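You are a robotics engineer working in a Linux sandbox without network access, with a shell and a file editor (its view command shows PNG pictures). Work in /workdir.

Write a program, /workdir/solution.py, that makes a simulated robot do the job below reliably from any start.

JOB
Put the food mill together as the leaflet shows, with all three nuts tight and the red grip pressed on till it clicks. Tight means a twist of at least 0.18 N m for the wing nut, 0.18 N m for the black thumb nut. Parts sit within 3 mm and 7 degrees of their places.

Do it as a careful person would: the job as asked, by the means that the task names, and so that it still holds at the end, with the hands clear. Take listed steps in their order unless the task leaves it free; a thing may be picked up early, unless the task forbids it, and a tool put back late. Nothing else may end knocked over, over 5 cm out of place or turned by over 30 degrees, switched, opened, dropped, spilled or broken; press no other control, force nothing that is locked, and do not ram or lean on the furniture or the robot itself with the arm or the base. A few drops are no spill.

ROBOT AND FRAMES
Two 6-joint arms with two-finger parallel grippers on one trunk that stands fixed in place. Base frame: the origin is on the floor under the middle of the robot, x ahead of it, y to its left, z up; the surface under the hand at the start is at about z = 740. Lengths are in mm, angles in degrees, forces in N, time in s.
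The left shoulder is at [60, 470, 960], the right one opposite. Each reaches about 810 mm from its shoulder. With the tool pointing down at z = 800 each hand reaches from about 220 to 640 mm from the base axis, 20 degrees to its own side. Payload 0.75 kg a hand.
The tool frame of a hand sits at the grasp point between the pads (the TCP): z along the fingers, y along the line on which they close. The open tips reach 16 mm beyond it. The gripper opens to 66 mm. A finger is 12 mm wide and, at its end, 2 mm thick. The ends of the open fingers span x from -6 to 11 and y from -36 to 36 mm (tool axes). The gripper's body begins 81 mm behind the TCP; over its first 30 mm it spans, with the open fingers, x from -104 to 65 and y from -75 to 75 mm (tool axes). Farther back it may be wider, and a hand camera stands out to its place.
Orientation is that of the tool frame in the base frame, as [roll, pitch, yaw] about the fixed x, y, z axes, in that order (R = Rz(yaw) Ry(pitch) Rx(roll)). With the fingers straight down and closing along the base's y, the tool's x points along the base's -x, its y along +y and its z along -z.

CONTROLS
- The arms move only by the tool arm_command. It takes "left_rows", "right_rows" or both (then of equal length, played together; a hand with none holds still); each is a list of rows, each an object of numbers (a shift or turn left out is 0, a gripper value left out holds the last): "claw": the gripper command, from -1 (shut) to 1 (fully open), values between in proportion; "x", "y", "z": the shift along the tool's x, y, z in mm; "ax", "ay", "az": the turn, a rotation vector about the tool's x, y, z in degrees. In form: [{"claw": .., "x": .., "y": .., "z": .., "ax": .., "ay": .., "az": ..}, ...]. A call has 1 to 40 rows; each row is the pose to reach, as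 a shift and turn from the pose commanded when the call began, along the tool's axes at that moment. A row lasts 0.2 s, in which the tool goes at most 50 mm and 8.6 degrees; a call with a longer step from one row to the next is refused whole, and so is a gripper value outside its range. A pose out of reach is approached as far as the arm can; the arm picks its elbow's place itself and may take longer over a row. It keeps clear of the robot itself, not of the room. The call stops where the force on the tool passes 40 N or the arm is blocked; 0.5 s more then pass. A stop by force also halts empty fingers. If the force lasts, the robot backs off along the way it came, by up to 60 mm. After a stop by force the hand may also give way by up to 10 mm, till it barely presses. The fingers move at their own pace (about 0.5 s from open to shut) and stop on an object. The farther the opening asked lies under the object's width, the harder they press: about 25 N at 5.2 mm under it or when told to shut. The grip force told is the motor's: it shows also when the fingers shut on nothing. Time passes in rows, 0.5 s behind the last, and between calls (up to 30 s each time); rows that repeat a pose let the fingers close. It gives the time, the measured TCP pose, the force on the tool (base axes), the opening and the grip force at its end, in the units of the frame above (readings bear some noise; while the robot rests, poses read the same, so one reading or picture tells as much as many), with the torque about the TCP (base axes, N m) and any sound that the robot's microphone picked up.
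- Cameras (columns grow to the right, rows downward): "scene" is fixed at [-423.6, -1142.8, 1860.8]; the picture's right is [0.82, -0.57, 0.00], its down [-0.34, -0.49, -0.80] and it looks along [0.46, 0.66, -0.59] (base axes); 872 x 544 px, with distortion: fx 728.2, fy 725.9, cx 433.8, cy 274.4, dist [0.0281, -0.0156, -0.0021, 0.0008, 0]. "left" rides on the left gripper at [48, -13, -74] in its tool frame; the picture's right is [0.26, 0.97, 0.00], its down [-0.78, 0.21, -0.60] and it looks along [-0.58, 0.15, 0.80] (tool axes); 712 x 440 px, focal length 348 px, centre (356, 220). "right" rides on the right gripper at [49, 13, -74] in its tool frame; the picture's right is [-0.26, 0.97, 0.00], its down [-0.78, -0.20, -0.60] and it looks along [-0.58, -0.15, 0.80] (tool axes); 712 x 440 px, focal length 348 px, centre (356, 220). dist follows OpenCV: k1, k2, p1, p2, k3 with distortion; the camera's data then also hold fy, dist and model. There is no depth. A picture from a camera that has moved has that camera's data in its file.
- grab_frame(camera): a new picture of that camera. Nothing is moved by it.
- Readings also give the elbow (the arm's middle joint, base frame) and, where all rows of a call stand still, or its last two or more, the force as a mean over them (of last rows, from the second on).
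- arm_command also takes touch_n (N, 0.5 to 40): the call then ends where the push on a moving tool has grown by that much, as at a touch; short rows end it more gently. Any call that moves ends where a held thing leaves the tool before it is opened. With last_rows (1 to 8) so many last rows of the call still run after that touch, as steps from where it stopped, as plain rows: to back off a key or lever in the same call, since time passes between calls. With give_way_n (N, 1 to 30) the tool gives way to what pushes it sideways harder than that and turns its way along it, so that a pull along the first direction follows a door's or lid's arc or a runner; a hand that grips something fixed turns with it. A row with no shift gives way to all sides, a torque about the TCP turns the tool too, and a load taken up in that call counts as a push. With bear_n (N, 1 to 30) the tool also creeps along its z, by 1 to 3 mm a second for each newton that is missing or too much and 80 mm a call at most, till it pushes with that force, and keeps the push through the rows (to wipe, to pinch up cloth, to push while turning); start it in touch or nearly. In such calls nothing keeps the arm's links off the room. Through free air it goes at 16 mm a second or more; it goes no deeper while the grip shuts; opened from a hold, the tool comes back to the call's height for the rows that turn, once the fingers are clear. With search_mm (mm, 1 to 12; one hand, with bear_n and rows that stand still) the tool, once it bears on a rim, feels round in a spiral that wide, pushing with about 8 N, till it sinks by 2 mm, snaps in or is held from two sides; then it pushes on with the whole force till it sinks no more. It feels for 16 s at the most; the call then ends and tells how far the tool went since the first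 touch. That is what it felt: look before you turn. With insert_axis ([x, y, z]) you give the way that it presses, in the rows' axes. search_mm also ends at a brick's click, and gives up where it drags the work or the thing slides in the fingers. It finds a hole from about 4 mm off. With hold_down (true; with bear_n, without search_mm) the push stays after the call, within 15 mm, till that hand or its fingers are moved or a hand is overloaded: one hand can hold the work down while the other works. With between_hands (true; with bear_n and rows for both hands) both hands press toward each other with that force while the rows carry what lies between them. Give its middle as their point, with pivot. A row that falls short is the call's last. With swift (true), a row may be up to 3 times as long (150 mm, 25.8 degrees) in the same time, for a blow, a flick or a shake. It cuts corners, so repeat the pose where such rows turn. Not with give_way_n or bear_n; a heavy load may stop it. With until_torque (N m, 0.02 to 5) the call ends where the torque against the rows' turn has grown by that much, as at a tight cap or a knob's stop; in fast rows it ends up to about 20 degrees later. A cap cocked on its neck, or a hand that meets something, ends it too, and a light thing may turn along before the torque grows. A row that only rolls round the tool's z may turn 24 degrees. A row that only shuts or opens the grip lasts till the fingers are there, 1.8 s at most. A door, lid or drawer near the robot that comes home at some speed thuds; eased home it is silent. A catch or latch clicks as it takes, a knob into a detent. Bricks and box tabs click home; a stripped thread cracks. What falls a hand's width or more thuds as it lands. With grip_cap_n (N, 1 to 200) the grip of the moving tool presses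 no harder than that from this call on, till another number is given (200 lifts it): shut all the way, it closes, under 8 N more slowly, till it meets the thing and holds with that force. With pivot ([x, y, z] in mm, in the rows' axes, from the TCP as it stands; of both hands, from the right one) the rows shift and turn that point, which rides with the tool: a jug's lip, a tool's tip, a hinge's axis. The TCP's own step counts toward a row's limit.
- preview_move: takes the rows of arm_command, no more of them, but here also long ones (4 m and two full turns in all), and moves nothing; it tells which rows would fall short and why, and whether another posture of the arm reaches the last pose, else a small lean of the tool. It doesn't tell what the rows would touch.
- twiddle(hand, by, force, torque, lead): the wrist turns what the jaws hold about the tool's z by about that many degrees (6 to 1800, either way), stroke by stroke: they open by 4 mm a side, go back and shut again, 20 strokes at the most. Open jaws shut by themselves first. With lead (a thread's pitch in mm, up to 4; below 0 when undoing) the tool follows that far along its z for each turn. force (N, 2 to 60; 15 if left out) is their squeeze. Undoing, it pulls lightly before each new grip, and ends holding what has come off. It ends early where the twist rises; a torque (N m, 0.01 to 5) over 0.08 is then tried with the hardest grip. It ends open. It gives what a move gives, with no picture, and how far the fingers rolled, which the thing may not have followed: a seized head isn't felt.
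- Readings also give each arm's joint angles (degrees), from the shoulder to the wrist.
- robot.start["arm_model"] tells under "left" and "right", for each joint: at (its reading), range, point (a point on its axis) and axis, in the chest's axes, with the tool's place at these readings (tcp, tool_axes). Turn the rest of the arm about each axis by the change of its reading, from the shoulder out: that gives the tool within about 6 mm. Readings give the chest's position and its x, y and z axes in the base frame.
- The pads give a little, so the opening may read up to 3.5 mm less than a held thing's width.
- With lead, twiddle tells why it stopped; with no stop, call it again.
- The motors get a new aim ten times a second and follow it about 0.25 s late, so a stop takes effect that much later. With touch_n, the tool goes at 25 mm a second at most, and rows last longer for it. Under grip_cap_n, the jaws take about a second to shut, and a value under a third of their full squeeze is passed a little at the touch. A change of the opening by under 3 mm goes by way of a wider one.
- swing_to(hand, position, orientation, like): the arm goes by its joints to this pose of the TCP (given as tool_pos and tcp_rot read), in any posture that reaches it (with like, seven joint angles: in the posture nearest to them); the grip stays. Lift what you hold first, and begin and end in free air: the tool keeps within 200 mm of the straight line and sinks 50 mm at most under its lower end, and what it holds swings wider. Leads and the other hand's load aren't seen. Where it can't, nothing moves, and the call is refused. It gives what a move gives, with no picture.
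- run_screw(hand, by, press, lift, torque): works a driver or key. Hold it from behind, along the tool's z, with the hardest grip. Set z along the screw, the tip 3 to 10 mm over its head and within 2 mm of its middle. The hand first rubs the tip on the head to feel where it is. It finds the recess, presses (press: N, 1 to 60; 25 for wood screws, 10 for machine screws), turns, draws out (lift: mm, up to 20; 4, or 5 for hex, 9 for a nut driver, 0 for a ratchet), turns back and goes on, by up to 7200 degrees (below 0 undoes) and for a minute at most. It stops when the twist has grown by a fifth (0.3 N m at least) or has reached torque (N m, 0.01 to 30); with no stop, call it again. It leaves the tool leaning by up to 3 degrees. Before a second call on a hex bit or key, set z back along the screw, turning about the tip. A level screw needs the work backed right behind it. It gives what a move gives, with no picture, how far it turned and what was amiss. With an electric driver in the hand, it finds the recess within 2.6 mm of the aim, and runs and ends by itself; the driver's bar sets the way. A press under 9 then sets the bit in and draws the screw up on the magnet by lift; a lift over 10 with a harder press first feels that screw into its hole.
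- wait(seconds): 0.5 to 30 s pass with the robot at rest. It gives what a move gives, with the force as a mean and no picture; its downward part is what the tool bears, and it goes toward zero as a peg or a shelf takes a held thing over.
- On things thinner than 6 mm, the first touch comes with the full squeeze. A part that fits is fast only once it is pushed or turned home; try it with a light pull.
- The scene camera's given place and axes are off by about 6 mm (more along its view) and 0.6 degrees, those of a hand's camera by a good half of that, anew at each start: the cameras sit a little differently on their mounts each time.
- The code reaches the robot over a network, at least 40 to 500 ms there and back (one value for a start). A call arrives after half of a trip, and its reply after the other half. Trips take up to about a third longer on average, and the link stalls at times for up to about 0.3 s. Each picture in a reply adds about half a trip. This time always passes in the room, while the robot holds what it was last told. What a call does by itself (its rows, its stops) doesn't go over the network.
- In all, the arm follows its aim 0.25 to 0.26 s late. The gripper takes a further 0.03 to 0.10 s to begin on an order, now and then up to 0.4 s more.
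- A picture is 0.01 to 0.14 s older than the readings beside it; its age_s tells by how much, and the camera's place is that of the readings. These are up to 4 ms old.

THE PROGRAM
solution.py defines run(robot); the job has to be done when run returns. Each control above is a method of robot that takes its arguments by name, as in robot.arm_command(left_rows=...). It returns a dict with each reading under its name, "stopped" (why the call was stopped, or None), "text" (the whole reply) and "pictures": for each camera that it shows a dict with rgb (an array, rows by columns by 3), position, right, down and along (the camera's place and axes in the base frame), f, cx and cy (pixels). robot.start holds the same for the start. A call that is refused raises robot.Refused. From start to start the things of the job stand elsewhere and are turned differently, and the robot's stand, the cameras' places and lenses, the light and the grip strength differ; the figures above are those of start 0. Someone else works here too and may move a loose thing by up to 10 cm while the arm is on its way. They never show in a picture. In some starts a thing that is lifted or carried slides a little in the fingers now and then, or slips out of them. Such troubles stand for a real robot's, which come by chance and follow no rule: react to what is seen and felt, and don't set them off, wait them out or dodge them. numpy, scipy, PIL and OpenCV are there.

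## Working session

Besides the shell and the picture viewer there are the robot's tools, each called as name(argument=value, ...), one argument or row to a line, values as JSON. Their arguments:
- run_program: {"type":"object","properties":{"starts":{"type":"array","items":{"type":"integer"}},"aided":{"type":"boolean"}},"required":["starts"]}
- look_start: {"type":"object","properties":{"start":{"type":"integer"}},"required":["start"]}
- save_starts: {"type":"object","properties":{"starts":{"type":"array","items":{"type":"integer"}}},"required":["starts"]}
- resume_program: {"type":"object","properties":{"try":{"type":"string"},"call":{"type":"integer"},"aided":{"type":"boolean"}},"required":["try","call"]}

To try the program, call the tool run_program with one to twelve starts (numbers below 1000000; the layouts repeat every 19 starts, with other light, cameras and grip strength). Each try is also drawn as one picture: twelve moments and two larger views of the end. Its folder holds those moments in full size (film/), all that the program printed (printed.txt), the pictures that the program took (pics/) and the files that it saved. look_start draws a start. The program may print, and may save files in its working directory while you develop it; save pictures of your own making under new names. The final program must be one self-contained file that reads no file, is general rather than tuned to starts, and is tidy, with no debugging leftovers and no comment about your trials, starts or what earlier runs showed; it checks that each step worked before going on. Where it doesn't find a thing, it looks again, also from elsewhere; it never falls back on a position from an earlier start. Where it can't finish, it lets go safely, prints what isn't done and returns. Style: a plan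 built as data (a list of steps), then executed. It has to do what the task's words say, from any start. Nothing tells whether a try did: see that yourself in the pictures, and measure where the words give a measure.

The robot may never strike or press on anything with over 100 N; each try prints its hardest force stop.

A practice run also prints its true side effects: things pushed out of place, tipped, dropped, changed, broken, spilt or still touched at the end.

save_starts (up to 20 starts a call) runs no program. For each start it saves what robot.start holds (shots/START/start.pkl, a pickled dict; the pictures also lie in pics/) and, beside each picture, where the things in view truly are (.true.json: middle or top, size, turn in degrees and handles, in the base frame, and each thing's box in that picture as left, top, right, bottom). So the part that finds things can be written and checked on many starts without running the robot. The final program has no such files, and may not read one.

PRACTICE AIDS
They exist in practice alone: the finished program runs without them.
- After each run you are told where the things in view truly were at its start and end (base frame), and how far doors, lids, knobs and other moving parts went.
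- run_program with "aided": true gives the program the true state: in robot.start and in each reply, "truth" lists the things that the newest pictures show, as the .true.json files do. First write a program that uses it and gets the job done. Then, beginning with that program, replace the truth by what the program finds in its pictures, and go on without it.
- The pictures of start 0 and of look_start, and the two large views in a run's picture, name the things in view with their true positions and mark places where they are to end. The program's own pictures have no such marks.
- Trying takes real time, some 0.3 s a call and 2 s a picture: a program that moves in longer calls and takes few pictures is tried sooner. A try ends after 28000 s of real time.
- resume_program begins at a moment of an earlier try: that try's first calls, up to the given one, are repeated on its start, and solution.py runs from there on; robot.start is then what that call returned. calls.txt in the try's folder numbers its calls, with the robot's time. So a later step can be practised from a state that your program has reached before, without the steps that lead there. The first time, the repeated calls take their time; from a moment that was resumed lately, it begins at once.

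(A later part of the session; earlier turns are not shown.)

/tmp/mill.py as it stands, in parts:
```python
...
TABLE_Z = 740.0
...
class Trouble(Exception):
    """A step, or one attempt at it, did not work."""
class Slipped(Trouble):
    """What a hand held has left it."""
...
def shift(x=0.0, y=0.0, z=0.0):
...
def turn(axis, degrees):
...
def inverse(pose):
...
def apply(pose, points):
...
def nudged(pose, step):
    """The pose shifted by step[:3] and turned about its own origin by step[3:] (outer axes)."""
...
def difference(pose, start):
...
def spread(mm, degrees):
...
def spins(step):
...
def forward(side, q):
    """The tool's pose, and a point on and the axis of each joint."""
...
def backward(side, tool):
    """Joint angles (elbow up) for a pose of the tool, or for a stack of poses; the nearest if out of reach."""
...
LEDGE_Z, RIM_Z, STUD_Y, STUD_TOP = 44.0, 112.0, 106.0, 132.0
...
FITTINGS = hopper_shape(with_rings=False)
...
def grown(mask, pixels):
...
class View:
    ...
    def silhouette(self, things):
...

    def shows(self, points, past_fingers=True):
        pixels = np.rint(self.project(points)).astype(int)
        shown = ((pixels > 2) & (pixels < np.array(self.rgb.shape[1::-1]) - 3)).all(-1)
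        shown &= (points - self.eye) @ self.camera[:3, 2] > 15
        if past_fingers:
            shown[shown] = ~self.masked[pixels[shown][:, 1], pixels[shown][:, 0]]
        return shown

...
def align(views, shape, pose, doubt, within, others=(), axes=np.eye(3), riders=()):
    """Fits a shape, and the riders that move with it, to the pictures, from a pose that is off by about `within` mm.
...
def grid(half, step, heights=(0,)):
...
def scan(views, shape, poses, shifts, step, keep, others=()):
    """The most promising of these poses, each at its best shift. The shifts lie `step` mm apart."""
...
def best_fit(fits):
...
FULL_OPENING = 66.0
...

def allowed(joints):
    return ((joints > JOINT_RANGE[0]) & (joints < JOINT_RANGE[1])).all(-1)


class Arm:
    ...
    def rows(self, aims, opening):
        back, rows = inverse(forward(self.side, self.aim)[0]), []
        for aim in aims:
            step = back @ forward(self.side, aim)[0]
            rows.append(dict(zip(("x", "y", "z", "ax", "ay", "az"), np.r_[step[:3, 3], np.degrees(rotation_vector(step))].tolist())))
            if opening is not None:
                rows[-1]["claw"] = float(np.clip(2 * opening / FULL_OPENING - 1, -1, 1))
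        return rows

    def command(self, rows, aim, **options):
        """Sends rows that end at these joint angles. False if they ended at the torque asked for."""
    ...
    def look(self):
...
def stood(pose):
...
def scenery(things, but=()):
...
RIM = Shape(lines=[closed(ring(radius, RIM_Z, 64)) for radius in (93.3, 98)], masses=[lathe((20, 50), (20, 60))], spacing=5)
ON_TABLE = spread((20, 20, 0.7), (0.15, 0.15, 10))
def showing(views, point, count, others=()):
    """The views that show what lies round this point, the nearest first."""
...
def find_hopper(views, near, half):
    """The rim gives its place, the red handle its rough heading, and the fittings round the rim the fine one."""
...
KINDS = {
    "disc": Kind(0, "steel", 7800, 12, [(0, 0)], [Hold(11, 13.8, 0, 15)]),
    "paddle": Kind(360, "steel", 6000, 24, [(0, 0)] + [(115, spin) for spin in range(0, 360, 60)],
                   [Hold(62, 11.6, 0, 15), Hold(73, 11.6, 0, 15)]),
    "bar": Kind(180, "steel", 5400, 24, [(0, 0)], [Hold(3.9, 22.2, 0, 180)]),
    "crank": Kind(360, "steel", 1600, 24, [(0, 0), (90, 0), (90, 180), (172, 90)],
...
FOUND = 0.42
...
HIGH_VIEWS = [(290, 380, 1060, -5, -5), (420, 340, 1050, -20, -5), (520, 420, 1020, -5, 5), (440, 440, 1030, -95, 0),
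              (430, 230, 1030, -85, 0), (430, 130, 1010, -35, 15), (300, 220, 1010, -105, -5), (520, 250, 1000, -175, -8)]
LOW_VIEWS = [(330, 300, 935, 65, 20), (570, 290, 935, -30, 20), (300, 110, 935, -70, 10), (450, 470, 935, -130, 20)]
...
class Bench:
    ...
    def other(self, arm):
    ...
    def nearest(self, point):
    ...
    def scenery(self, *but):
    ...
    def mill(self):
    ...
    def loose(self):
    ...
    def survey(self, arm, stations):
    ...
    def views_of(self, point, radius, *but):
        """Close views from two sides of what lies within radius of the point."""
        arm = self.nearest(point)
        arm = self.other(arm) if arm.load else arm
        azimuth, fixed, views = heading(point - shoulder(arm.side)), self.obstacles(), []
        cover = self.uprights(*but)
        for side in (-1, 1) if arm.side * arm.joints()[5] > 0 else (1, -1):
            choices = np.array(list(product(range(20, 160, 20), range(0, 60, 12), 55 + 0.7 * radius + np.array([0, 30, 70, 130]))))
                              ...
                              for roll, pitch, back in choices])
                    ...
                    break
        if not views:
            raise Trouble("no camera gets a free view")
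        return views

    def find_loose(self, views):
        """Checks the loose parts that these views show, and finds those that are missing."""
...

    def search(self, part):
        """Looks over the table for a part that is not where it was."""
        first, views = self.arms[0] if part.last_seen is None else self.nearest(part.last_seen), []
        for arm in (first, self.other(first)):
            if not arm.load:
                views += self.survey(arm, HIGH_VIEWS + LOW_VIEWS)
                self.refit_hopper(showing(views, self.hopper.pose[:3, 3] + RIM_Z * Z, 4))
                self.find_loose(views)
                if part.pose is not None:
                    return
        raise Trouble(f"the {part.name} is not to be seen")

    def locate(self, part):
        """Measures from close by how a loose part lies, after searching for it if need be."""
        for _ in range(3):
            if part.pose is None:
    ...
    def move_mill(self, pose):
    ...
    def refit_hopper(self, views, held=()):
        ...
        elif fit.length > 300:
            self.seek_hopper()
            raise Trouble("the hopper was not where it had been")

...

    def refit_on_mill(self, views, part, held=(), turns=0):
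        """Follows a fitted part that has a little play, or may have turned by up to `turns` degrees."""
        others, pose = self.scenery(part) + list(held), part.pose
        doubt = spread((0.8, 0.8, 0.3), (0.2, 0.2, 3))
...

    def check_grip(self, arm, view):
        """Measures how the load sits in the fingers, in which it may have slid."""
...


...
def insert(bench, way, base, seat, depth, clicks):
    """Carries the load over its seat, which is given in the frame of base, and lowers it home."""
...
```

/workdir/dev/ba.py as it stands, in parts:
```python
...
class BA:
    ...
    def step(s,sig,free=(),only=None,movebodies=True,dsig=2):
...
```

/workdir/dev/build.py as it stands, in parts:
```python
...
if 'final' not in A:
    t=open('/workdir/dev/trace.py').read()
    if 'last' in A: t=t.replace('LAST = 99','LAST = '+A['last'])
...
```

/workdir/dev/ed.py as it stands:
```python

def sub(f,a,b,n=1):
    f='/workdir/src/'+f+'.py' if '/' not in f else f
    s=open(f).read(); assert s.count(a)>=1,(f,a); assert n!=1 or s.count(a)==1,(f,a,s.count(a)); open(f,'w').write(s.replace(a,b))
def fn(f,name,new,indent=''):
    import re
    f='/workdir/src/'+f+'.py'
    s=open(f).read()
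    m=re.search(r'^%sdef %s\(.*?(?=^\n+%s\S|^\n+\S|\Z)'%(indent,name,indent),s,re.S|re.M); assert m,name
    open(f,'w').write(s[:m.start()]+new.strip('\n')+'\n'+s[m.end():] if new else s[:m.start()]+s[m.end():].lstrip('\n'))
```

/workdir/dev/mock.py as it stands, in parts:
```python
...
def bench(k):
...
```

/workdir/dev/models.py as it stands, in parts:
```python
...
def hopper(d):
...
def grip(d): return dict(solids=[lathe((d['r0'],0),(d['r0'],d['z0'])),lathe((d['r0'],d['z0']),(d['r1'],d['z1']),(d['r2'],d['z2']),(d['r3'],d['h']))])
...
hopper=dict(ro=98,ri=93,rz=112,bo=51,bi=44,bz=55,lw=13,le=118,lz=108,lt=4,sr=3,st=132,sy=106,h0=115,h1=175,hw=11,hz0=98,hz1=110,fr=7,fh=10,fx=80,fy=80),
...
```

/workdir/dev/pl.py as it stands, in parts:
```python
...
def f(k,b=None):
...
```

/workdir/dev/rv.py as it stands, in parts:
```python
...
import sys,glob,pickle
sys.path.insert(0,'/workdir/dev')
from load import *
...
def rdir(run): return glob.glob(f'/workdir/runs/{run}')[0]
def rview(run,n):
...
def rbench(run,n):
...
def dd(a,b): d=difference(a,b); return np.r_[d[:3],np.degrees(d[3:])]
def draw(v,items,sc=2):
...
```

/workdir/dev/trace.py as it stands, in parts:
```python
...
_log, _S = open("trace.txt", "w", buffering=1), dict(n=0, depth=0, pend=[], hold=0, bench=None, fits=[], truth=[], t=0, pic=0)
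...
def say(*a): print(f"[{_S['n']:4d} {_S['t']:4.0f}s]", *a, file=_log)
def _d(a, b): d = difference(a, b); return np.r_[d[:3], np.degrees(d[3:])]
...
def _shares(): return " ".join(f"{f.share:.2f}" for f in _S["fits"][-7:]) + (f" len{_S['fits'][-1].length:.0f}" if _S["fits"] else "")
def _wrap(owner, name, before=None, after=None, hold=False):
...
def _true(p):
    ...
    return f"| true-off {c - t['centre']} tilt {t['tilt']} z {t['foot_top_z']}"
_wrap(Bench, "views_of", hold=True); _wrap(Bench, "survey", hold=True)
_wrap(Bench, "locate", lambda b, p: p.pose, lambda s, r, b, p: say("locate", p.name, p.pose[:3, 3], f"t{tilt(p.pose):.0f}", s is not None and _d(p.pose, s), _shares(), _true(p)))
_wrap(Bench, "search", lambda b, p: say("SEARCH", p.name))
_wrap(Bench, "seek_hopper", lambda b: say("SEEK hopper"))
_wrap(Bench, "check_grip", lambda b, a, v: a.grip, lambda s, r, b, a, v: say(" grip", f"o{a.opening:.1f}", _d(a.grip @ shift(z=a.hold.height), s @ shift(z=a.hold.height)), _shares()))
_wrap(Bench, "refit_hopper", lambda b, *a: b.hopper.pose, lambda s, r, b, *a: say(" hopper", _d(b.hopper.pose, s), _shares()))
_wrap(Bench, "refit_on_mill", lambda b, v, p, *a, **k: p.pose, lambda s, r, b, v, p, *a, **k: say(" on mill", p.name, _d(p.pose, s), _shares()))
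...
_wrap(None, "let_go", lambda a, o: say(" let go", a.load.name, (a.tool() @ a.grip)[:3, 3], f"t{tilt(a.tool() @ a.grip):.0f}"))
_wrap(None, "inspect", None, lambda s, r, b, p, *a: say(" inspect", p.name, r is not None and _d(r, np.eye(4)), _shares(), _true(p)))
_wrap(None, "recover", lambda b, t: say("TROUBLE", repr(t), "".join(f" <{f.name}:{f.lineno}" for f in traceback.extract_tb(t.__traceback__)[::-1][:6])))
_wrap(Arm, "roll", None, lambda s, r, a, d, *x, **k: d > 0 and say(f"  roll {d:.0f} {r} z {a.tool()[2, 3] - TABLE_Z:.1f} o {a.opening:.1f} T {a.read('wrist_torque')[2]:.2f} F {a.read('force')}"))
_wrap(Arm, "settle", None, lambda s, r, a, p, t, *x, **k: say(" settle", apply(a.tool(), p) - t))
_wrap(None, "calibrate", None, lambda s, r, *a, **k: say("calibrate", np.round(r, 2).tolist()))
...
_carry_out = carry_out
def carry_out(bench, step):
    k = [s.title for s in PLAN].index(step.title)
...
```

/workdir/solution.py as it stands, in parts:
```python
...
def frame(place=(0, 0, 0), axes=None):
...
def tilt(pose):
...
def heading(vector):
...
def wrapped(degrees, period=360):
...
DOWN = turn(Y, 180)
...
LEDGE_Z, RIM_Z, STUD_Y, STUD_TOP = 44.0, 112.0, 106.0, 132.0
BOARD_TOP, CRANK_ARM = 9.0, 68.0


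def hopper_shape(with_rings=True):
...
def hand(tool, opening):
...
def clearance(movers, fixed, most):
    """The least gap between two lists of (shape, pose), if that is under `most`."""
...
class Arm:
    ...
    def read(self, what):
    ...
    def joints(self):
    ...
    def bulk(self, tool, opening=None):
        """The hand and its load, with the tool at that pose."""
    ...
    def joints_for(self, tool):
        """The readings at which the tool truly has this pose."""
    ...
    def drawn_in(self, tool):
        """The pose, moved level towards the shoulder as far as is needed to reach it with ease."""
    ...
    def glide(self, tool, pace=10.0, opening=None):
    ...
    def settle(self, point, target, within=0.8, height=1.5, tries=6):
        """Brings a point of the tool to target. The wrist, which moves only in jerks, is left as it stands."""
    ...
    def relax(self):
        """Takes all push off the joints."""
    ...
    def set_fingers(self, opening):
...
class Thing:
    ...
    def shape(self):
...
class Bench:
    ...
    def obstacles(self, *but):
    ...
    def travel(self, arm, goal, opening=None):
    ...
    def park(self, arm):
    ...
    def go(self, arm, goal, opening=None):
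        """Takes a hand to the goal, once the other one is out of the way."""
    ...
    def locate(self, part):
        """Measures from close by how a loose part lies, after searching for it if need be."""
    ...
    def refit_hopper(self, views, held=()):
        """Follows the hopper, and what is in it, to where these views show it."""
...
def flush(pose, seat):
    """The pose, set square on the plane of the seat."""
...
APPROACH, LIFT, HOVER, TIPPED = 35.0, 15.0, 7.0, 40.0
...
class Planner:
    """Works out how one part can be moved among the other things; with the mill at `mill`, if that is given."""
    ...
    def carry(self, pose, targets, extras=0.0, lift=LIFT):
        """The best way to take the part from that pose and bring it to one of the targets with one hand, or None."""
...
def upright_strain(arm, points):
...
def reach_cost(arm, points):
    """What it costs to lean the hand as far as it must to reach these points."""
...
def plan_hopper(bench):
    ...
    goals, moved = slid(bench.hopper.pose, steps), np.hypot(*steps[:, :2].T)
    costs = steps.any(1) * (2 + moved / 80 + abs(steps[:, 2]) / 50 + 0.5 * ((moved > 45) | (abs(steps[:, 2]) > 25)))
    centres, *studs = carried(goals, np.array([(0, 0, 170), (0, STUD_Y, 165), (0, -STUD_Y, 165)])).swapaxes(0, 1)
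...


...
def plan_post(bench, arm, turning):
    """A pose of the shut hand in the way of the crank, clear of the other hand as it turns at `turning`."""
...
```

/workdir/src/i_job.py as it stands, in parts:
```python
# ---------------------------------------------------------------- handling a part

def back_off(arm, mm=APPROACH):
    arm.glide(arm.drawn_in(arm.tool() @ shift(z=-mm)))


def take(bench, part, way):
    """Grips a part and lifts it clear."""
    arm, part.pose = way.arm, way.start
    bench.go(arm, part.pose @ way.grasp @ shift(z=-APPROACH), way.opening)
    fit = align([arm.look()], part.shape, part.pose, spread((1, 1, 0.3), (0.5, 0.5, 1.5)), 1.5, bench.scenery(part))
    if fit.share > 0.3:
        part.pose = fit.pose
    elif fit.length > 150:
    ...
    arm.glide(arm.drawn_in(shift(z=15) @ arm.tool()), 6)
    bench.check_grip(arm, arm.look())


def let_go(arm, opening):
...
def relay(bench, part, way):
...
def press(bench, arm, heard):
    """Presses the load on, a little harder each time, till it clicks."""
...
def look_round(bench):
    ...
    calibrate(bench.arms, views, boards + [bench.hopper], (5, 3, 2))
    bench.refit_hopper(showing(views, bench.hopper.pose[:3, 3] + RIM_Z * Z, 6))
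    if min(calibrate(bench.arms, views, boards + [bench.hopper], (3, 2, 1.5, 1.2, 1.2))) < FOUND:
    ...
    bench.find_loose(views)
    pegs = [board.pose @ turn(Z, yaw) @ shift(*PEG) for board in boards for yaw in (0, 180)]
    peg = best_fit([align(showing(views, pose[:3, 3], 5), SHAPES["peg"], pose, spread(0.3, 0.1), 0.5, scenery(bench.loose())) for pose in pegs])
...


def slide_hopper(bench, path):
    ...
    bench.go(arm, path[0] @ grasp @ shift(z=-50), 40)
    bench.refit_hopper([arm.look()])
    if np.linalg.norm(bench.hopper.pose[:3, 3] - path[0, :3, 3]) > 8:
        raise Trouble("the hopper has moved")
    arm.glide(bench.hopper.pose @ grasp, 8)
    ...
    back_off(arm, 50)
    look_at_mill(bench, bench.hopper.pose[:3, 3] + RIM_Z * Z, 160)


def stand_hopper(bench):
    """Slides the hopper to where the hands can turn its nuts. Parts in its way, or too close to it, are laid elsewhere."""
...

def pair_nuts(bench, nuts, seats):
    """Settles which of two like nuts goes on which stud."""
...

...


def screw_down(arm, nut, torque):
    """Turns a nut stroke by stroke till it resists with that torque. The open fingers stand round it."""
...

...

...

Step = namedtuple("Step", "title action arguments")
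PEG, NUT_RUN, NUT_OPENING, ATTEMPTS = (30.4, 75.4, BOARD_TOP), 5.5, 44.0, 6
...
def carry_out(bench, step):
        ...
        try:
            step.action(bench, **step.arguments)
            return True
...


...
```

```bash
cd /workdir; python - <<'EOF'
import sys; sys.path.insert(0,'/workdir/dev')
from ed import *
I='    '
# ---- arm
sub('d_arm','''                rows[-1]["claw"] = float(np.clip(2 * opening / FULL_OPENING - 1, -1, 1))''','''                rows[-1]["claw"] = claw(opening)''')
sub('d_arm','''def allowed(joints):''','''def claw(opening):
    return float(np.clip(2 * opening / FULL_OPENING - 1, -1, 1))


def allowed(joints):''')
fn('d_arm','roll','''
    def roll(self, degrees, feed=0.0, opening=None, **options):
        """Turns the tool about its own axis (clockwise if positive) while it advances by feed.

        With an opening, the fingers open that far for the turn and shut again after it.
        """
        shares = np.linspace(0, 1, int(abs(degrees) / (22 if opening else 15)) + 2)
        rows = [{"az": float(degrees * part), "z": float(feed * part)} for part in shares]
        if opening:
            rows = [{**row, "claw": claw(opening)} for row in rows[:1] + rows + rows[-1:]] + [{**rows[-1], "claw": -1}] * 3
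        aim = backward(self.side, forward(self.side, self.aim)[0] @ shift(z=feed) @ turn(Z, degrees))
        return self.command(rows[1:], aim, **options)
''',I)
sub('d_arm','rows[:1] + rows + rows[-1:]]','rows[:1] * 2 + rows + rows[-1:]]')
# ---- vision
sub('c_vision','''    def shows(self, points, past_fingers=True):''','''    def cover(self, things):
        """Keeps what these things cover out of all further fits."""
        self.masked = self.masked | grown(self.silhouette(things), 2)

    def shows(self, points, past_fingers=True):''')
# ---- bench
sub('g_bench','''        if not views:
            raise Trouble("no camera gets a free view")
''','')
fn('g_bench','search','''
    def search(self, part):
        """Looks for a part that is not where it was: round its last place first, then all over the table."""
        first, views = self.arms[0], []
        if part.last_seen is not None:
            first = self.nearest(part.last_seen)
            self.find_loose(self.views_of(np.r_[part.last_seen[:2], TABLE_Z], 170, *self.things.values()))
        for arm in (first, self.other(first)):
            if part.pose is None and not arm.load:
                views += self.survey(arm, HIGH_VIEWS + LOW_VIEWS)
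                self.refit_mill(showing(views, self.hopper.pose[:3, 3] + RIM_Z * Z, 4))
                self.find_loose(views)
        if part.pose is None:
            raise Trouble(f"the {part.name} is not to be seen")
''',I)
fn('g_bench','refit_hopper','''
    def fit_mill(self, views, start):
        """Fits the hopper, together with the bar once that lies on it, from this pose."""
        change, bar = start @ inverse(self.hopper.pose), self.things["bar"]
        riders = [(bar.shape, change @ bar.pose)] if bar.fitted else []
        others = [(thing.shape, change @ thing.pose) for thing in self.mill()[1:] if thing is not bar] + self.scenery(*self.mill())
        return align(views, self.hopper.shape, start, spread((3, 3, 1.2), (0.2, 0.2, 0.8)), 2, others, riders=riders)

    def track_mill(self, views):
        """Follows the mill by the few millimetres that one posture of an arm errs from the next; whether that worked."""
        pose, others = stood(self.hopper.pose), self.scenery(self.hopper)
        starts = scan(views, self.hopper.shape, [pose], grid(6, 1.5), 1.5, 1, others)
        starts += [pose] + [pose @ spin @ shift(x=2.7) @ inverse(spin) for spin in spins(60)] * self.things["bar"].fitted
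        fit = best_fit([self.fit_mill(views, start) for start in starts])
        if fit.share > FOUND and fit.length > 200:
            self.move_mill(fit.pose)
        return fit.share > FOUND or fit.length < 400

    def refit_mill(self, views):
        """Finds the mill again, which may have been pushed or turned, in views that show much of it."""
        pose, others = stood(self.hopper.pose), self.scenery(self.hopper)
        near, = scan(views, RIM, [pose], grid(24, 3), 3, 1)
        near = stood(align(views, RIM, near, ON_TABLE, 3).pose)
        starts = scan(views, FITTINGS, [near @ turn(Z, yaw) for yaw in np.arange(-20, 20, 0.8)], np.zeros((1, 3)), 1.5, 2, others)
        fits = [self.fit_mill(views, start) for start in [pose, near] + starts]
        fit = max(fits, key=lambda fit: fit.share - abs(difference(fit.pose, pose)[5]) / 20)
        if fit.share > FOUND:
            self.move_mill(fit.pose)
        return fit.share > FOUND
''',I)
fn('g_bench','seek_hopper','''
    def seek_mill(self):
        """Looks from high up for the mill, which is not where it was."""
        centre = self.hopper.pose[:3, 3] + RIM_Z * Z
        views = self.views_of(centre, 260, *self.things.values())
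        if views and not self.refit_mill(views):
            fit = find_hopper(views, centre[:2], 130)
            if fit.share < 0.3:
                raise Trouble("the hopper is not to be seen")
            self.move_mill(fit.pose)
            self.refit_mill(views)

    def look_at_mill(self, point, radius):
        """Views of what lies round this point of the mill, which is found anew in them."""
        local = apply(inverse(self.hopper.pose), point)
        views = self.views_of(point, radius, *self.mill()[1:], *self.loose())
        if not self.refit_mill(views):
            self.seek_mill()
            views = self.views_of(apply(self.hopper.pose, local), radius, *self.mill()[1:], *self.loose())
            self.track_mill(views)
        return views
''',I)
sub('g_bench','''    def refit_on_mill(self, views, part, held=(), turns=0):''','''    def refit_on_mill(self, views, part, turns=0):''')
sub('g_bench','''self.scenery(part) + list(held), part.pose''','''self.scenery(part), part.pose''')
fn('g_bench','check_grip','''
    def check_grip(self, arm):
        """Measures how the load sits in the fingers, in which it may have slid. Gives the view past the load."""
        view, part = arm.look(), arm.load
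        if arm.opening < arm.hold.width - 5:
            raise Slipped(f"the {part.name} is gone from the fingers")
        tool, axes, others = view.tool, view.tool[:3, :3], self.scenery()
        fit = align([view], part.shape, tool @ arm.taken, spread((0.7, 0.3, 0.7), (0.7, 1.5, 0.7)), 1.2, others, axes)
        for spun in ([0], range(-45, 46, 5))[:2 if KINDS[part.kind].period else 1]:
            poses = [tool @ turn(Y, pitch) @ arm.taken @ turn(Z, spin) for pitch in range(-24, 25, 3) for spin in spun]
            found = scan([view], part.shape, poses, grid(9, 1.5)[:, [0, 2, 1]] @ axes.T, 1.5, 3, others)
            slid = best_fit([align([view], part.shape, pose, spread((2, 0.3, 2), (1.5, 4, 1.5)), 1.5, others, axes) for pose in found])
            if slid.share > max(fit.share + 0.08, 0.3):
                fit, arm.taken = slid, inverse(tool) @ slid.pose
            if fit.share > 0.5:
                break
        if fit.share > 0.25:
            arm.grip = inverse(tool) @ fit.pose
        view.cover([(part.shape, tool @ arm.grip)])
        return view
''',I)
EOF
cat > /tmp/t2.py <<'EOF'
import sys; sys.path.insert(0,'/workdir/dev')
from rv import *
import mill,time
log=[]; _a=mill.align
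def al(*a,**k): f=_a(*a,**k); log.append(round(f.share,2)); return f
mill.align=al
for run,n in [('027_start9',470),('027_start9',473),('027_start9',476),('027_start9',344),('027_start0',104)]:
    b,v,held,d=rbench(run,n); a=v.arm; a.look=lambda:v; g=a.grip; log.clear(); t0=time.time()
    b.check_grip(a); print(n,dd(a.grip,g),dd(inverse(g)@a.grip,np.eye(4)),log,round(time.time()-t0,1))
    if n==473: im=draw(v.__class__(dict(rgb=v.rgb,f=v.focal,cx=v.centre[0]+.5,cy=v.centre[1]+.5),a),[(a.load.shape,v.tool@a.grip)],4,(260,80,460,230)) if 0 else None
    log.clear(); P=b.hopper.pose; t0=time.time(); print('   ',b.track_mill([v]),dd(b.hopper.pose,P),log,round(time.time()-t0,1))
for run,ns in [('027_start9',(70,72)),('027_start9',(86,88)),('027_start9',(157,159)),('027_start9',(301,303)),('027_start9',(381,383)),('027_start9',(457,459))]:
    import os
    last=ns[1]; prev=max(int(f[:4]) for f in os.listdir(rdir(run)+'/ov') if int(f[:4])<last)
    b,v,held,d=rbench(run,last); V=[rview(run,prev)[0],v]
    P=b.hopper.pose; log.clear(); t0=time.time(); print(last,b.refit_mill(V),dd(b.hopper.pose,P),log,round(time.time()-t0,1))
    P=b.hopper.pose; rng=np.random.default_rng(0); out=[]
    for k in range(5):
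        b.move_mill(nudged(P,np.r_[rng.normal(0,7,2),0,0,0,np.radians(rng.normal(0,7))])); ok=b.refit_mill(V); out.append(np.round(np.r_[ok,np.linalg.norm(dd(b.hopper.pose,P)[:3]),dd(b.hopper.pose,P)[5]],1).tolist())
    print('   ',out)
EOF
export OMP_NUM_THREADS=1 OPENBLAS_NUM_THREADS=1; python /tmp/t2.py
```

```text
470 [-0.44  0.27  0.39 -0.27 -0.82 -0.05] [ 0.58  0.27  0.08  0.14 -0.82  0.24] [np.float64(0.65), np.float64(0.64), np.float64(0.63), np.float64(0.59)] 0.1
    True [0. 0. 0. 0. 0. 0.] [np.float64(0.78), np.float64(0.78), np.float64(0.13), np.float64(0.78), np.float64(0.78), np.float64(0.78), np.float64(0.21), np.float64(0.25)] 0.3
473 [  0.01  -0.1    1.38 -15.47   0.83 -13.15] [ 1.03 -0.11 -0.93  0.48  0.88 20.3 ] [np.float64(0.32), np.float64(0.32), np.float64(0.3), np.float64(0.28), np.float64(0.58), np.float64(0.67), np.float64(0.68)] 0.4
    True [ 2.66  1.1  -1.33 -0.13  0.01  0.16] [np.float64(0.82), np.float64(0.25), np.float64(0.82), np.float64(0.82), np.float64(0.53), np.float64(0.47), np.float64(0.48), np.float64(0.46)] 0.3
476 [ -0.34   0.     3.01 -16.68   4.05 -11.97] [ 2.51  0.   -1.7   1.74  4.04 20.46] [np.float64(0.3), np.float64(0.28), np.float64(0.29), np.float64(0.36), np.float64(0.59), np.float64(0.61), np.float64(0.56)] 0.4
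    True [-2.   -0.37  1.36  0.06  0.07 -0.58] [np.float64(0.74), np.float64(0.74), np.float64(0.71), np.float64(0.73), np.float64(0.73), np.float64(0.73), np.float64(0.37), np.float64(0.71)] 0.4
344 [ 2.23 -0.19 -1.83 -0.22 18.94 -0.19] [-0.19  2.83  0.54 18.94 -0.06  0.16] [np.float64(0.34), np.float64(0.65), np.float64(0.67), np.float64(0.65)] 0.1
    True [ 0.  0.  0. -0.  0.  0.] [np.float64(0.29), np.float64(0.27), np.float64(0.38), np.float64(0.27), np.float64(0.25), np.float64(0.26), np.float64(0.27), np.float64(0.29)] 0.4
104 [ 0.15  0.17  2.87 -0.32  0.41  0.79] [-0.01  0.27 -2.86 -0.01  0.59 -0.75] [np.float64(0.29), np.float64(0.73), np.float64(0.7), np.float64(0.72)] 0.1
    True [-0.08  0.97  0.51 -0.14  0.01 -0.04] [np.float64(0.87), np.float64(0.87)] 0.1
72 True [-3.69  6.97  0.61 -0.12  0.06  5.1 ] [np.float64(0.86), np.float64(0.22), np.float64(0.68), np.float64(0.8), np.float64(0.8)] 0.7
    [[1.0, 0.0, 0.0], [1.0, 0.0, 0.0], [1.0, 0.0, 0.0], [1.0, 0.0, 0.0], [1.0, 0.0, 0.0]]
88 True [-2.33 11.12  0.78 -0.25 -0.02  5.87] [np.float64(0.83), np.float64(0.13), np.float64(0.67), np.float64(0.79), np.float64(0.78)] 0.7
    [[1.0, 0.0, -0.1], [1.0, 0.0, -0.0], [1.0, 0.0, 0.0], [1.0, 0.0, 0.0], [1.0, 0.0, -0.0]]
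159 True [-0.05 -0.83  0.01 -0.16 -0.06  5.71] [np.float64(0.7), np.float64(0.48), np.float64(0.47), np.float64(0.57), np.float64(0.56)] 0.7
    [[1.0, 0.0, -0.0], [1.0, 0.0, -0.0], [1.0, 0.0, -0.0], [1.0, 0.0, 0.0], [1.0, 0.0, -0.0]]
303 True [ 1.45  2.8  -1.24  0.15 -0.09 -0.22] [np.float64(0.82), np.float64(0.56), np.float64(0.68), np.float64(0.68), np.float64(0.68)] 0.9
    [[1.0, 0.1, -0.0], [1.0, 0.0, -0.0], [1.0, 0.1, 0.1], [1.0, 0.0, -0.0], [1.0, 0.0, -0.0]]
383 True [-0.33  0.26  1.2  -0.03  0.07 -0.06] [np.float64(0.73), np.float64(0.74), np.float64(0.73), np.float64(0.73), np.float64(0.74)] 0.9
    [[1.0, 0.0, 0.0], [1.0, 0.1, 0.0], [1.0, 0.0, 0.0], [1.0, 0.0, -0.0], [1.0, 0.1, 0.0]]
459 True [ 1.61 -0.28  1.11 -0.08  0.2  -1.5 ] [np.float64(0.74), np.float64(0.72), np.float64(0.74), np.float64(0.74), np.float64(0.74)] 0.8
    [[1.0, 0.1, 0.0], [1.0, 0.1, 0.0], [1.0, 0.1, 0.1], [1.0, 0.1, 0.0], [1.0, 0.1, 0.0]]
```

```bash
cd /workdir; python - <<'EOF'
import sys; sys.path.insert(0,'/workdir/dev')
from ed import *
I='    '
sub('i_job','bench.check_grip(arm, arm.look())','bench.check_grip(arm)',0)
fn('i_job','lower','''
def lower(arm, seat, fitting):
    """Lowers the load on to its seat, feeling round where it catches. Gives how far short of the seat it stays."""
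    def tool(offset, z):
        return seat @ offset @ shift(z=z) @ inverse(arm.grip)

    def reached():
        return (inverse(seat) @ arm.tool() @ arm.grip)[2, 3]

    offset, height = np.eye(4), fitting.depth + 4
    twist = 30 / arm.load.shape.radius if fitting.step > 15 else 0
    while height > -2:
        height = max(height - 9, -2.5)
        arm.glide(tool(offset, height), 4)
        caught = reached()
        if caught < max(height + 3, fitting.home):
            continue
        for k in range(1, 13):
            angle, radius = 2.4 * k, 0.85 * k ** 0.5
            offset = shift(radius * np.cos(angle), radius * np.sin(angle)) @ turn(Z, twist * k * np.sin(1.3 * k))
            if allowed(arm.joints_for(tool(offset, caught - 4))):
                arm.glide(tool(offset, caught - 4), 3)
            if reached() < max(caught - 2, fitting.home):
                break
        else:
            break
        height = reached()
    return reached()
''')
fn('i_job','insert','''
def insert(bench, way, fitting):
    """Carries the load over its seat and lowers it home."""
    arm, base, depth = way.arm, bench.things[fitting.base], fitting.depth
    seat, heard, views = inverse(base.pose) @ way.target, len(bench.link.sounds), []

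    def tool(height):
        return base.pose @ seat @ shift(z=height) @ inverse(arm.grip)

    for height in (max(depth + 35, TABLE_Z + RIM_Z + 25 - way.target[2, 3]), depth + HOVER):
        bench.go(arm, tool(height) if views else arm.drawn_in(tool(height)))
        views.append(bench.check_grip(arm))
        if not bench.track_mill(views):
            bench.seek_mill()
            raise Trouble("the mill was not where it had been")
        if base is not bench.hopper:
            bench.refit_on_mill(views, base)
    if not allowed(arm.joints_for(tool(0))) or clearance(hand(tool(0), arm.opening), bench.obstacles(), 0) < -1.5:
        raise Trouble(f"the {arm.load.name} has slid too far in the fingers")
    arm.glide(tool(depth + 4), 4)
    arm.settle(arm.grip[:3, 3], apply(base.pose @ seat, (depth + 4) * Z))
    short = lower(arm, base.pose @ seat, fitting)
    if short > fitting.home + 1:
        arm.glide(tool(depth + HOVER), 6)
        raise Trouble(f"the {arm.load.name} caught {short:.0f} mm short of its seat")
    if fitting.clicks:
        press(bench, arm, heard)
    let_go(arm, way.release)
''')
fn('i_job','inspect','''
def inspect(bench, part, seat):
    """Looks how the part sits, in the frame of its seat; None if it is not there."""
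    local, period = inverse(bench.hopper.pose) @ seat, KINDS[part.kind].period
    views = bench.look_at_mill(seat[:3, 3] if part.pose is None else part.middle, max(part.shape.radius, 70))
    seat, others, doubt = bench.hopper.pose @ local, bench.scenery(part), spread((1.5, 1.5, 3), (3, 3, 5))
    start = seat if part.pose is None else seat @ turn(Z, heading((inverse(seat) @ part.pose)[:3, 0]))
    poses = [start @ turn(Z, yaw) for yaw in range(0, max(period, 1), 3)]
    found = scan(views, part.shape, poses, grid(3, 1.5, np.arange(-6, 15, 1.5)), 1.5, 3, others)
    fits = [align(views, part.shape, pose, doubt, 1.5, others) for pose in [start] + found]
    fit = fits[0] if fits[0].share > best_fit(fits).share - 0.03 else best_fit(fits)
    part.pose, part.last_seen = fit.pose if fit.share > 0.3 else None, seat[:3, 3]
    for name in ("paddle", "crank"):
        if bench.things[name].fitted:
            bench.refit_on_mill(views, bench.things[name], turns=180 if bench.things["thumb nut"] is part else 20)
    return None if part.pose is None else inverse(seat) @ fit.pose
''')
fn('i_job','look_at_mill','')
sub('i_job','''    bench.refit_hopper(showing(views, bench.hopper.pose[:3, 3] + RIM_Z * Z, 6))''','''    bench.refit_mill(showing(views, bench.hopper.pose[:3, 3] + RIM_Z * Z, 6))''')
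sub('i_job','''    bench.refit_hopper([arm.look()])
    if np.linalg.norm(bench.hopper.pose[:3, 3] - path[0, :3, 3]) > 8:
        raise Trouble("the hopper has moved")''','''    if not bench.track_mill([arm.look()]):
        bench.seek_mill()
        raise Trouble("the hopper has moved")''')
sub('i_job','''    look_at_mill(bench, bench.hopper.pose[:3, 3] + RIM_Z * Z, 160)''','''    bench.look_at_mill(bench.hopper.pose[:3, 3] + RIM_Z * Z, 160)''')
fn('i_job','put_on','''
def choose_way(bench, part, fitting):
    """The way to bring the part to its seat; it is set down in between as often as that needs."""
    for _ in range(5):
        bench.locate(part)
        planner, seats = Planner(bench, part), seat_of(bench, fitting) @ spins(fitting.step)
        way = planner.carry(part.pose, seats, lift=fitting.depth + HOVER)
        detour = planner.relay(seats, fitting.depth + HOVER) if way is None or way.cost > 7 else None
        if way and not (detour and detour.cost + 2 < way.cost):
            return way
        if detour:
            relay(bench, part, detour)
        else:
            stand_hopper(bench)
    raise Trouble(f"the {part.name} could not be brought into a good grip")


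def sits_well(bench, part, fitting):
    """Looks whether the part is in its place."""
    sits = inspect(bench, part, seat_of(bench, fitting))
    slack = 3.5 if fitting.thread else 2
    part.fitted = (sits is not None and np.hypot(*sits[:2, 3]) < 2.5 and sits[2, 3] < slack and tilt(sits) < 2.5 * slack
                   and (fitting.step <= 15 or abs(wrapped(heading(sits[:3, 0]), fitting.step)) < 7))
    if part.fitted:
        part.pose = flush(part.pose, seat_of(bench, fitting))
    return part.fitted


def put_on(bench, fitting):
    """Fits a part on to the mill. After a mishap there it may be in its place already."""
    part = bench.things[fitting.part]
    place = part.middle if part.pose is not None else part.last_seen
    if bench.failures and place is not None and np.linalg.norm((place - seat_of(bench, fitting)[:3, 3])[:2]) < 45:
        if sits_well(bench, part, fitting) and not fitting.clicks:
            return
        part.fitted = False
    way = choose_way(bench, part, fitting)
    take(bench, part, way)
    insert(bench, way, fitting)
    if not sits_well(bench, part, fitting):
        raise Trouble(f"the {part.name} does not sit in its place")
''')
sub('i_job','''# ---------------------------------------------------------------- handling a part
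''','''# ---------------------------------------------------------------- handling a part

# How a part goes on the mill. seat: its pose in the frame of base, or any that is turned by a multiple of `step`.
# depth: how far it slides on. home: how near to the seat the hand must feel it come.
# thread, torque: how far a nut is screwed on from that seat, and how tightly.
Fitting = namedtuple("Fitting", "part base seat depth step home thread torque clicks", defaults=(15, 2.0, 0.0, 0.0, False))
NUT_OPENING = 44.0


def seat_of(bench, fitting):
    return bench.things[fitting.base].pose @ fitting.seat

''')
fn('i_job','pair_nuts','''
def pair_nuts(bench, *fittings):
    """Settles which of two like nuts goes on which stud."""
    def cost(nut, fitting):
        seat = seat_of(bench, fitting)
        way = Planner(bench, nut).carry(nut.pose, seat @ spins(15))
        return way.cost if way else 9 + (1 + tilt(nut.pose) / 30) * reach_cost(bench.nearest(nut.middle), seat[None, :3, 3])[0]

    first, second = (bench.things[fitting.part] for fitting in fittings)
    for nut in (first, second):
        if nut.pose is None:
            bench.search(nut)
    if sum(map(cost, (second, first), fittings)) < sum(map(cost, (first, second), fittings)):
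        first.pose, second.pose = second.pose, first.pose
''')
fn('i_job','screw_down','''
def screw_down(arm, nut, torque, level):
    """Turns a nut stroke by stroke, with the tool at that level, till it resists with more than the torque."""
    period, width = KINDS[nut.kind].period, KINDS[nut.kind].holds[0].width
    stroke = period or 280
    idle, near, best, stalled = [0.04], False, 0.0, 0

    def left_to_turn():
        return stroke / 2 + arm.side * np.degrees(arm.joints()[5])

    arm.set_fingers(0)
    for _ in range(int(11 * 360 / stroke)):
        if not -4.5 < arm.opening - width < 3:
            raise Trouble(f"the fingers did not shut on the {nut.name} as they should")
        turned = left_to_turn()
        while left_to_turn() > 6:
            if near:
                arm.roll(5, rests=2)
                twist = arm.read("wrist_torque")[2] - np.median(idle)
                best, stalled = (twist, 0) if twist > best + 0.015 else (best, stalled + 1)
                if best > torque + 0.1 or stalled > 8 and best > torque + 0.05:
                    return
                near = stalled < 9 or twist > 0.07
            elif arm.roll(left_to_turn(), 0.8, until_torque=0.08):
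                idle.append(arm.read("wrist_torque")[2])
                break
            else:
                near, best, stalled = True, 0.0, 0
        arm.roll(-stroke, np.clip(0.7 * (arm.tool()[2, 3] - level), -1.5, 1.5) - 0.8 * (not near), NUT_OPENING)
    raise Trouble(f"the {nut.name} does not get tight")
''')
sub('i_job','''        turned = left_to_turn()
''','')
fn('i_job','tighten','''
def tighten(bench, nut, fitting):
    """Screws down a nut that sits on its thread. The other hand holds back a crank that would turn along."""
    arm = min(bench.arms, key=lambda arm: upright_strain(arm, [nut.pose[:3, 3] + 40 * Z])[0])
    other, period, on_crank = bench.other(arm), KINDS[nut.kind].period, fitting.base == "crank"

    def end_seat():
        return seat_of(bench, fitting) @ shift(z=-fitting.thread)

    def tool():
        tools = frame((*nut.pose[:2, 3], end_seat()[2, 3] + 19.5)) @ turn(Z, heading(nut.pose[:3, 0])) @ spins(period or 10) @ DOWN
        wrists = -arm.side * np.degrees(backward(arm.side, tools)[:, 5] - arm.errors[5])
        return tools[abs(wrapped(wrists + (75 if period else 140))).argmin()]

    if on_crank:
        post = plan_post(bench, other, tool())
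        bench.go(other, shift(z=40) @ post, 0)
        other.glide(post, 6)
        other.settle(16 * Z, apply(post, 16 * Z), 1.5)
        other.relax()
    else:
        bench.park(other)
    bench.travel(arm, arm.drawn_in(tool() @ shift(z=-APPROACH)), NUT_OPENING)
    view = arm.look()
    view.cover(other.bulk(other.tool()))
    if not bench.track_mill([view]):
        raise Trouble("the mill was not where it had been")
    bench.refit_on_mill([view], nut)
    arm.glide(tool(), 6)
    arm.settle(16 * Z, apply(tool(), 16 * Z), 0.7, 1)
    arm.relax()
    screw_down(arm, nut, fitting.torque, tool()[2, 3])
    arm.set_fingers(NUT_OPENING)
    arm.glide(arm.drawn_in(shift(z=APPROACH) @ arm.tool()))
    if on_crank:
        bench.park(arm)
        other.glide(shift(z=40) @ other.tool())
    sits = inspect(bench, nut, end_seat())
    if sits is None or sits[2, 3] > 2:
        raise Trouble(f"the {nut.name} is not down on its seat")
    nut.pose = flush(nut.pose, end_seat())


def screw_on(bench, fitting):
    nut = bench.things[fitting.part]
    nut.fitted = False
    put_on(bench, fitting)
    tighten(bench, nut, fitting)
''')
s=open('/workdir/src/i_job.py').read()
a=s.index('Step = namedtuple('); b=s.index('def carry_out')
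s=s[:a]+'''Step = namedtuple("Step", "title action fittings")
ATTEMPTS = 6
WING_NUTS = [Fitting(f"{which} wing nut", "hopper", shift(y=y, z=126), depth=6, home=3, thread=6, torque=0.18)
             for which, y in (("first", -STUD_Y), ("second", STUD_Y))]

PLAN = [
    Step("find the parts", look_round, []),
    Step("stand the hopper within reach", stand_hopper, []),
    Step("lay the disc in the hopper", put_on, [Fitting("disc", "hopper", shift(z=LEDGE_Z), depth=8)]),
    Step("set the paddle on the disc", put_on, [Fitting("paddle", "disc", shift(z=3.2), depth=16)]),
    Step("slip the sleeve on the shaft", put_on, [Fitting("sleeve", "paddle", shift(z=22.3), depth=80)]),
    Step("lay the bar over shaft and studs", put_on, [Fitting("bar", "hopper", shift(z=RIM_Z) @ turn(Z, 90), depth=37, step=180)]),
    Step("choose a stud for each wing nut", pair_nuts, WING_NUTS),
    Step("screw on the first wing nut", screw_on, WING_NUTS[:1]),
    Step("screw on the second wing nut", screw_on, WING_NUTS[1:]),
    Step("set the crank on the square", put_on, [Fitting("crank", "paddle", shift(z=77), depth=25, step=90)]),
    Step("screw on the thumb nut", screw_on, [Fitting("thumb nut", "crank", shift(z=19.2), depth=6, home=3, thread=5, torque=0.18)]),
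    Step("press the grip on", put_on, [Fitting("grip", "crank", shift(x=CRANK_ARM, z=8.3), depth=16, home=6, clicks=True)]),
    Step("take the hands away", stand_clear, []),
]


'''+s[b:]
s=s.replace('step.action(bench, **step.arguments)','step.action(bench, *step.fittings)').replace('shift(*PEG)','PEG_PLACE')
open('/workdir/src/i_job.py','w').write(s)
sub('b_shapes','BOARD_TOP, CRANK_ARM = 9.0, 68.0\n','BOARD_TOP, CRANK_ARM = 9.0, 68.0\nPEG_PLACE = shift(30.4, 75.4, BOARD_TOP)\n')
fn('d_arm','roll','''
    def roll(self, degrees, feed=0.0, opening=None, rests=0, **options):
        """Turns the tool about its own axis (clockwise if positive) while it advances by feed, then rests some rows.

        With an opening, the fingers open that far for the turn and shut again after it.
        """
        shares = np.linspace(0, 1, int(abs(degrees) / (22 if opening else 15)) + 2)
        first, *rows = [{"az": float(degrees * part), "z": float(feed * part)} for part in shares]
        if opening:
            rows = [{**first, "claw": claw(opening)}] * 2 + rows + rows[-1:] + [{**rows[-1], "claw": -1}] * 3
        aim = backward(self.side, forward(self.side, self.aim)[0] @ shift(z=feed) @ turn(Z, degrees))
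        return self.command(rows + rows[-1:] * rests, aim, **options)
''',I)
sub('h_plan','(2 + moved / 80 + abs(steps[:, 2]) / 50 +','(2 + moved / 140 + abs(steps[:, 2]) / 70 +')
# trace
t=open('/workdir/dev/trace.py').read()
t=t.replace('"seek_hopper"','"seek_mill"').replace('lambda b, a, v: a.grip, lambda s, r, b, a, v:','lambda b, a: a.grip, lambda s, r, b, a:')
t=t.replace('''_wrap(Bench, "refit_hopper", lambda b, *a: b.hopper.pose, lambda s, r, b, *a: say(" hopper", _d(b.hopper.pose, s), _shares()))''','''_wrap(Bench, "refit_mill", lambda b, *a: b.hopper.pose, lambda s, r, b, *a: say(" mill", r, _d(b.hopper.pose, s), _shares()))
_wrap(Bench, "track_mill", lambda b, *a: b.hopper.pose, lambda s, r, b, *a: say(" track", r, _d(b.hopper.pose, s), _shares()))''')
t=t.replace('_d(r, np.eye(4)), _shares(), _true(p)))','_d(r, np.eye(4)), _S.pop("ins", ""), _true(p)))')
t=t.replace('_wrap(Bench, "views_of", hold=True)','''_bf = best_fit
def best_fit(fits):
    if traceback.extract_stack()[-2].name == "inspect": _S["ins"] = " ".join(f"{f.share:.2f}" for f in fits) + f" len{fits[0].length:.0f}"
    return _bf(fits)
_wrap(Bench, "views_of", hold=True)''')
t=t.replace('''_wrap(Arm, "settle",''','''_wrap(Arm, "glide", None, lambda s, r, a, t, *x: traceback.extract_stack()[-3].name == "lower" and say("   low", _d(a.tool() @ a.grip, t @ a.grip), f"z {(a.tool() @ a.grip)[2, 3] - TABLE_Z:.1f} F", a.read("force")))
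_wrap(Arm, "settle",''')
open('/workdir/dev/trace.py','w').write(t)
EOF
grep -n "refit_hopper\|seek_hopper\|look_at_mill(bench\|fit_hopper" src/*.py; python dev/build.py attempts=3; python -m pyflakes solution.py 2>/dev/null | head; export OMP_NUM_THREADS=1 OPENBLAS_NUM_THREADS=1; cat dev/pl.py
```

```text
src/e_survey.py:162:    return fit_hopper(views, pose @ turn(Z, 2 * np.convolve(np.tile(red, 3), np.ones(5), "same")[180:360].argmax()), 4)
src/e_survey.py:165:def fit_hopper(views, pose, within, others=()):
src/i_job.py:225:    bench.look_at_mill(bench.hopper.pose[:3, 3] + RIM_Z * Z, 160)
from mock import *
def desc(w):
    if w is None: return 'None'
    t=w.start@w.grasp; e=w.target@w.grasp
    return f"{w.arm.name[0]} c{w.cost:.1f} h{w.hold.height:.0f} tilt{tilt(t@DOWN):.0f}->{tilt(e@DOWN):.0f} o{w.opening:.0f}/{w.release:.0f} to{w.target[:2,3].round()} t{tilt(w.target):.0f}"
def f(k,b=None):
    b=b or bench(k); out=[f'== {k}']; T0=time.time()
    def log(s): out.append(f'{time.time()-T0:5.1f} {s}')
    def relay(b,p,w):
        log(f'RELAY {p.name} @{p.pose[:2,3].round()} t{tilt(p.pose):.0f}: {desc(w)}')
        if w is None: raise Trouble('STUCK')
        p.pose=w.target if tilt(w.target)>40 else laid(p.shape,levelled(w.target),apply(w.target,p.shape.middle),b.boards())
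    def slide(b,path):
        log(f'SLIDE {path[0,:2,3].round()} {heading(path[0,:3,0]):.0f} -> {path[-1,:2,3].round()} {heading(path[-1,:3,0]):.0f}'); b.move_mill(path[-1])
    class Done(Exception): pass
    def take(b,p,w):
        log(f'{p.name} @{p.pose[:2,3].round()} t{tilt(p.pose):.0f}: {desc(w)}'); p.pose,p.fitted=w.target,True; raise Done
    mill.relay,mill.slide_hopper,mill.take=relay,slide,take; b.locate=lambda p:None
    try:
        for s in PLAN[1:-1]:
            A=s.arguments
            if s.action is tighten:
                n=b.things[A['nut']]; n.pose=flush(n.pose,b.things[A['base']].pose@A['seat'])
                st=[upright_strain(a,[n.pose[:3,3]+40*Z])[0] for a in b.arms]; arm=b.arms[np.argmin(st)]
                log(f'  turn {arm.name} {min(st):.1f}')
                if A.get('holding_crank'):
                    t=plan_post(b,b.other(arm),frame(n.pose[:3,3]+23*Z)@DOWN); log(f'  post {t[:3,3].round()} strain {b.other(arm).strain(t[None])[0]:.1f}')
            else:
                try: s.action(b,**A)
                except Done: pass
    except Exception as e:
        import traceback; log('FAIL '+(repr(e) if isinstance(e,Trouble) else traceback.format_exc()[-500:]))
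    print('\n'.join(out),flush=True)
if __name__=='__main__': par(f,[int(a) for a in sys.argv[1:]] or KS)
```

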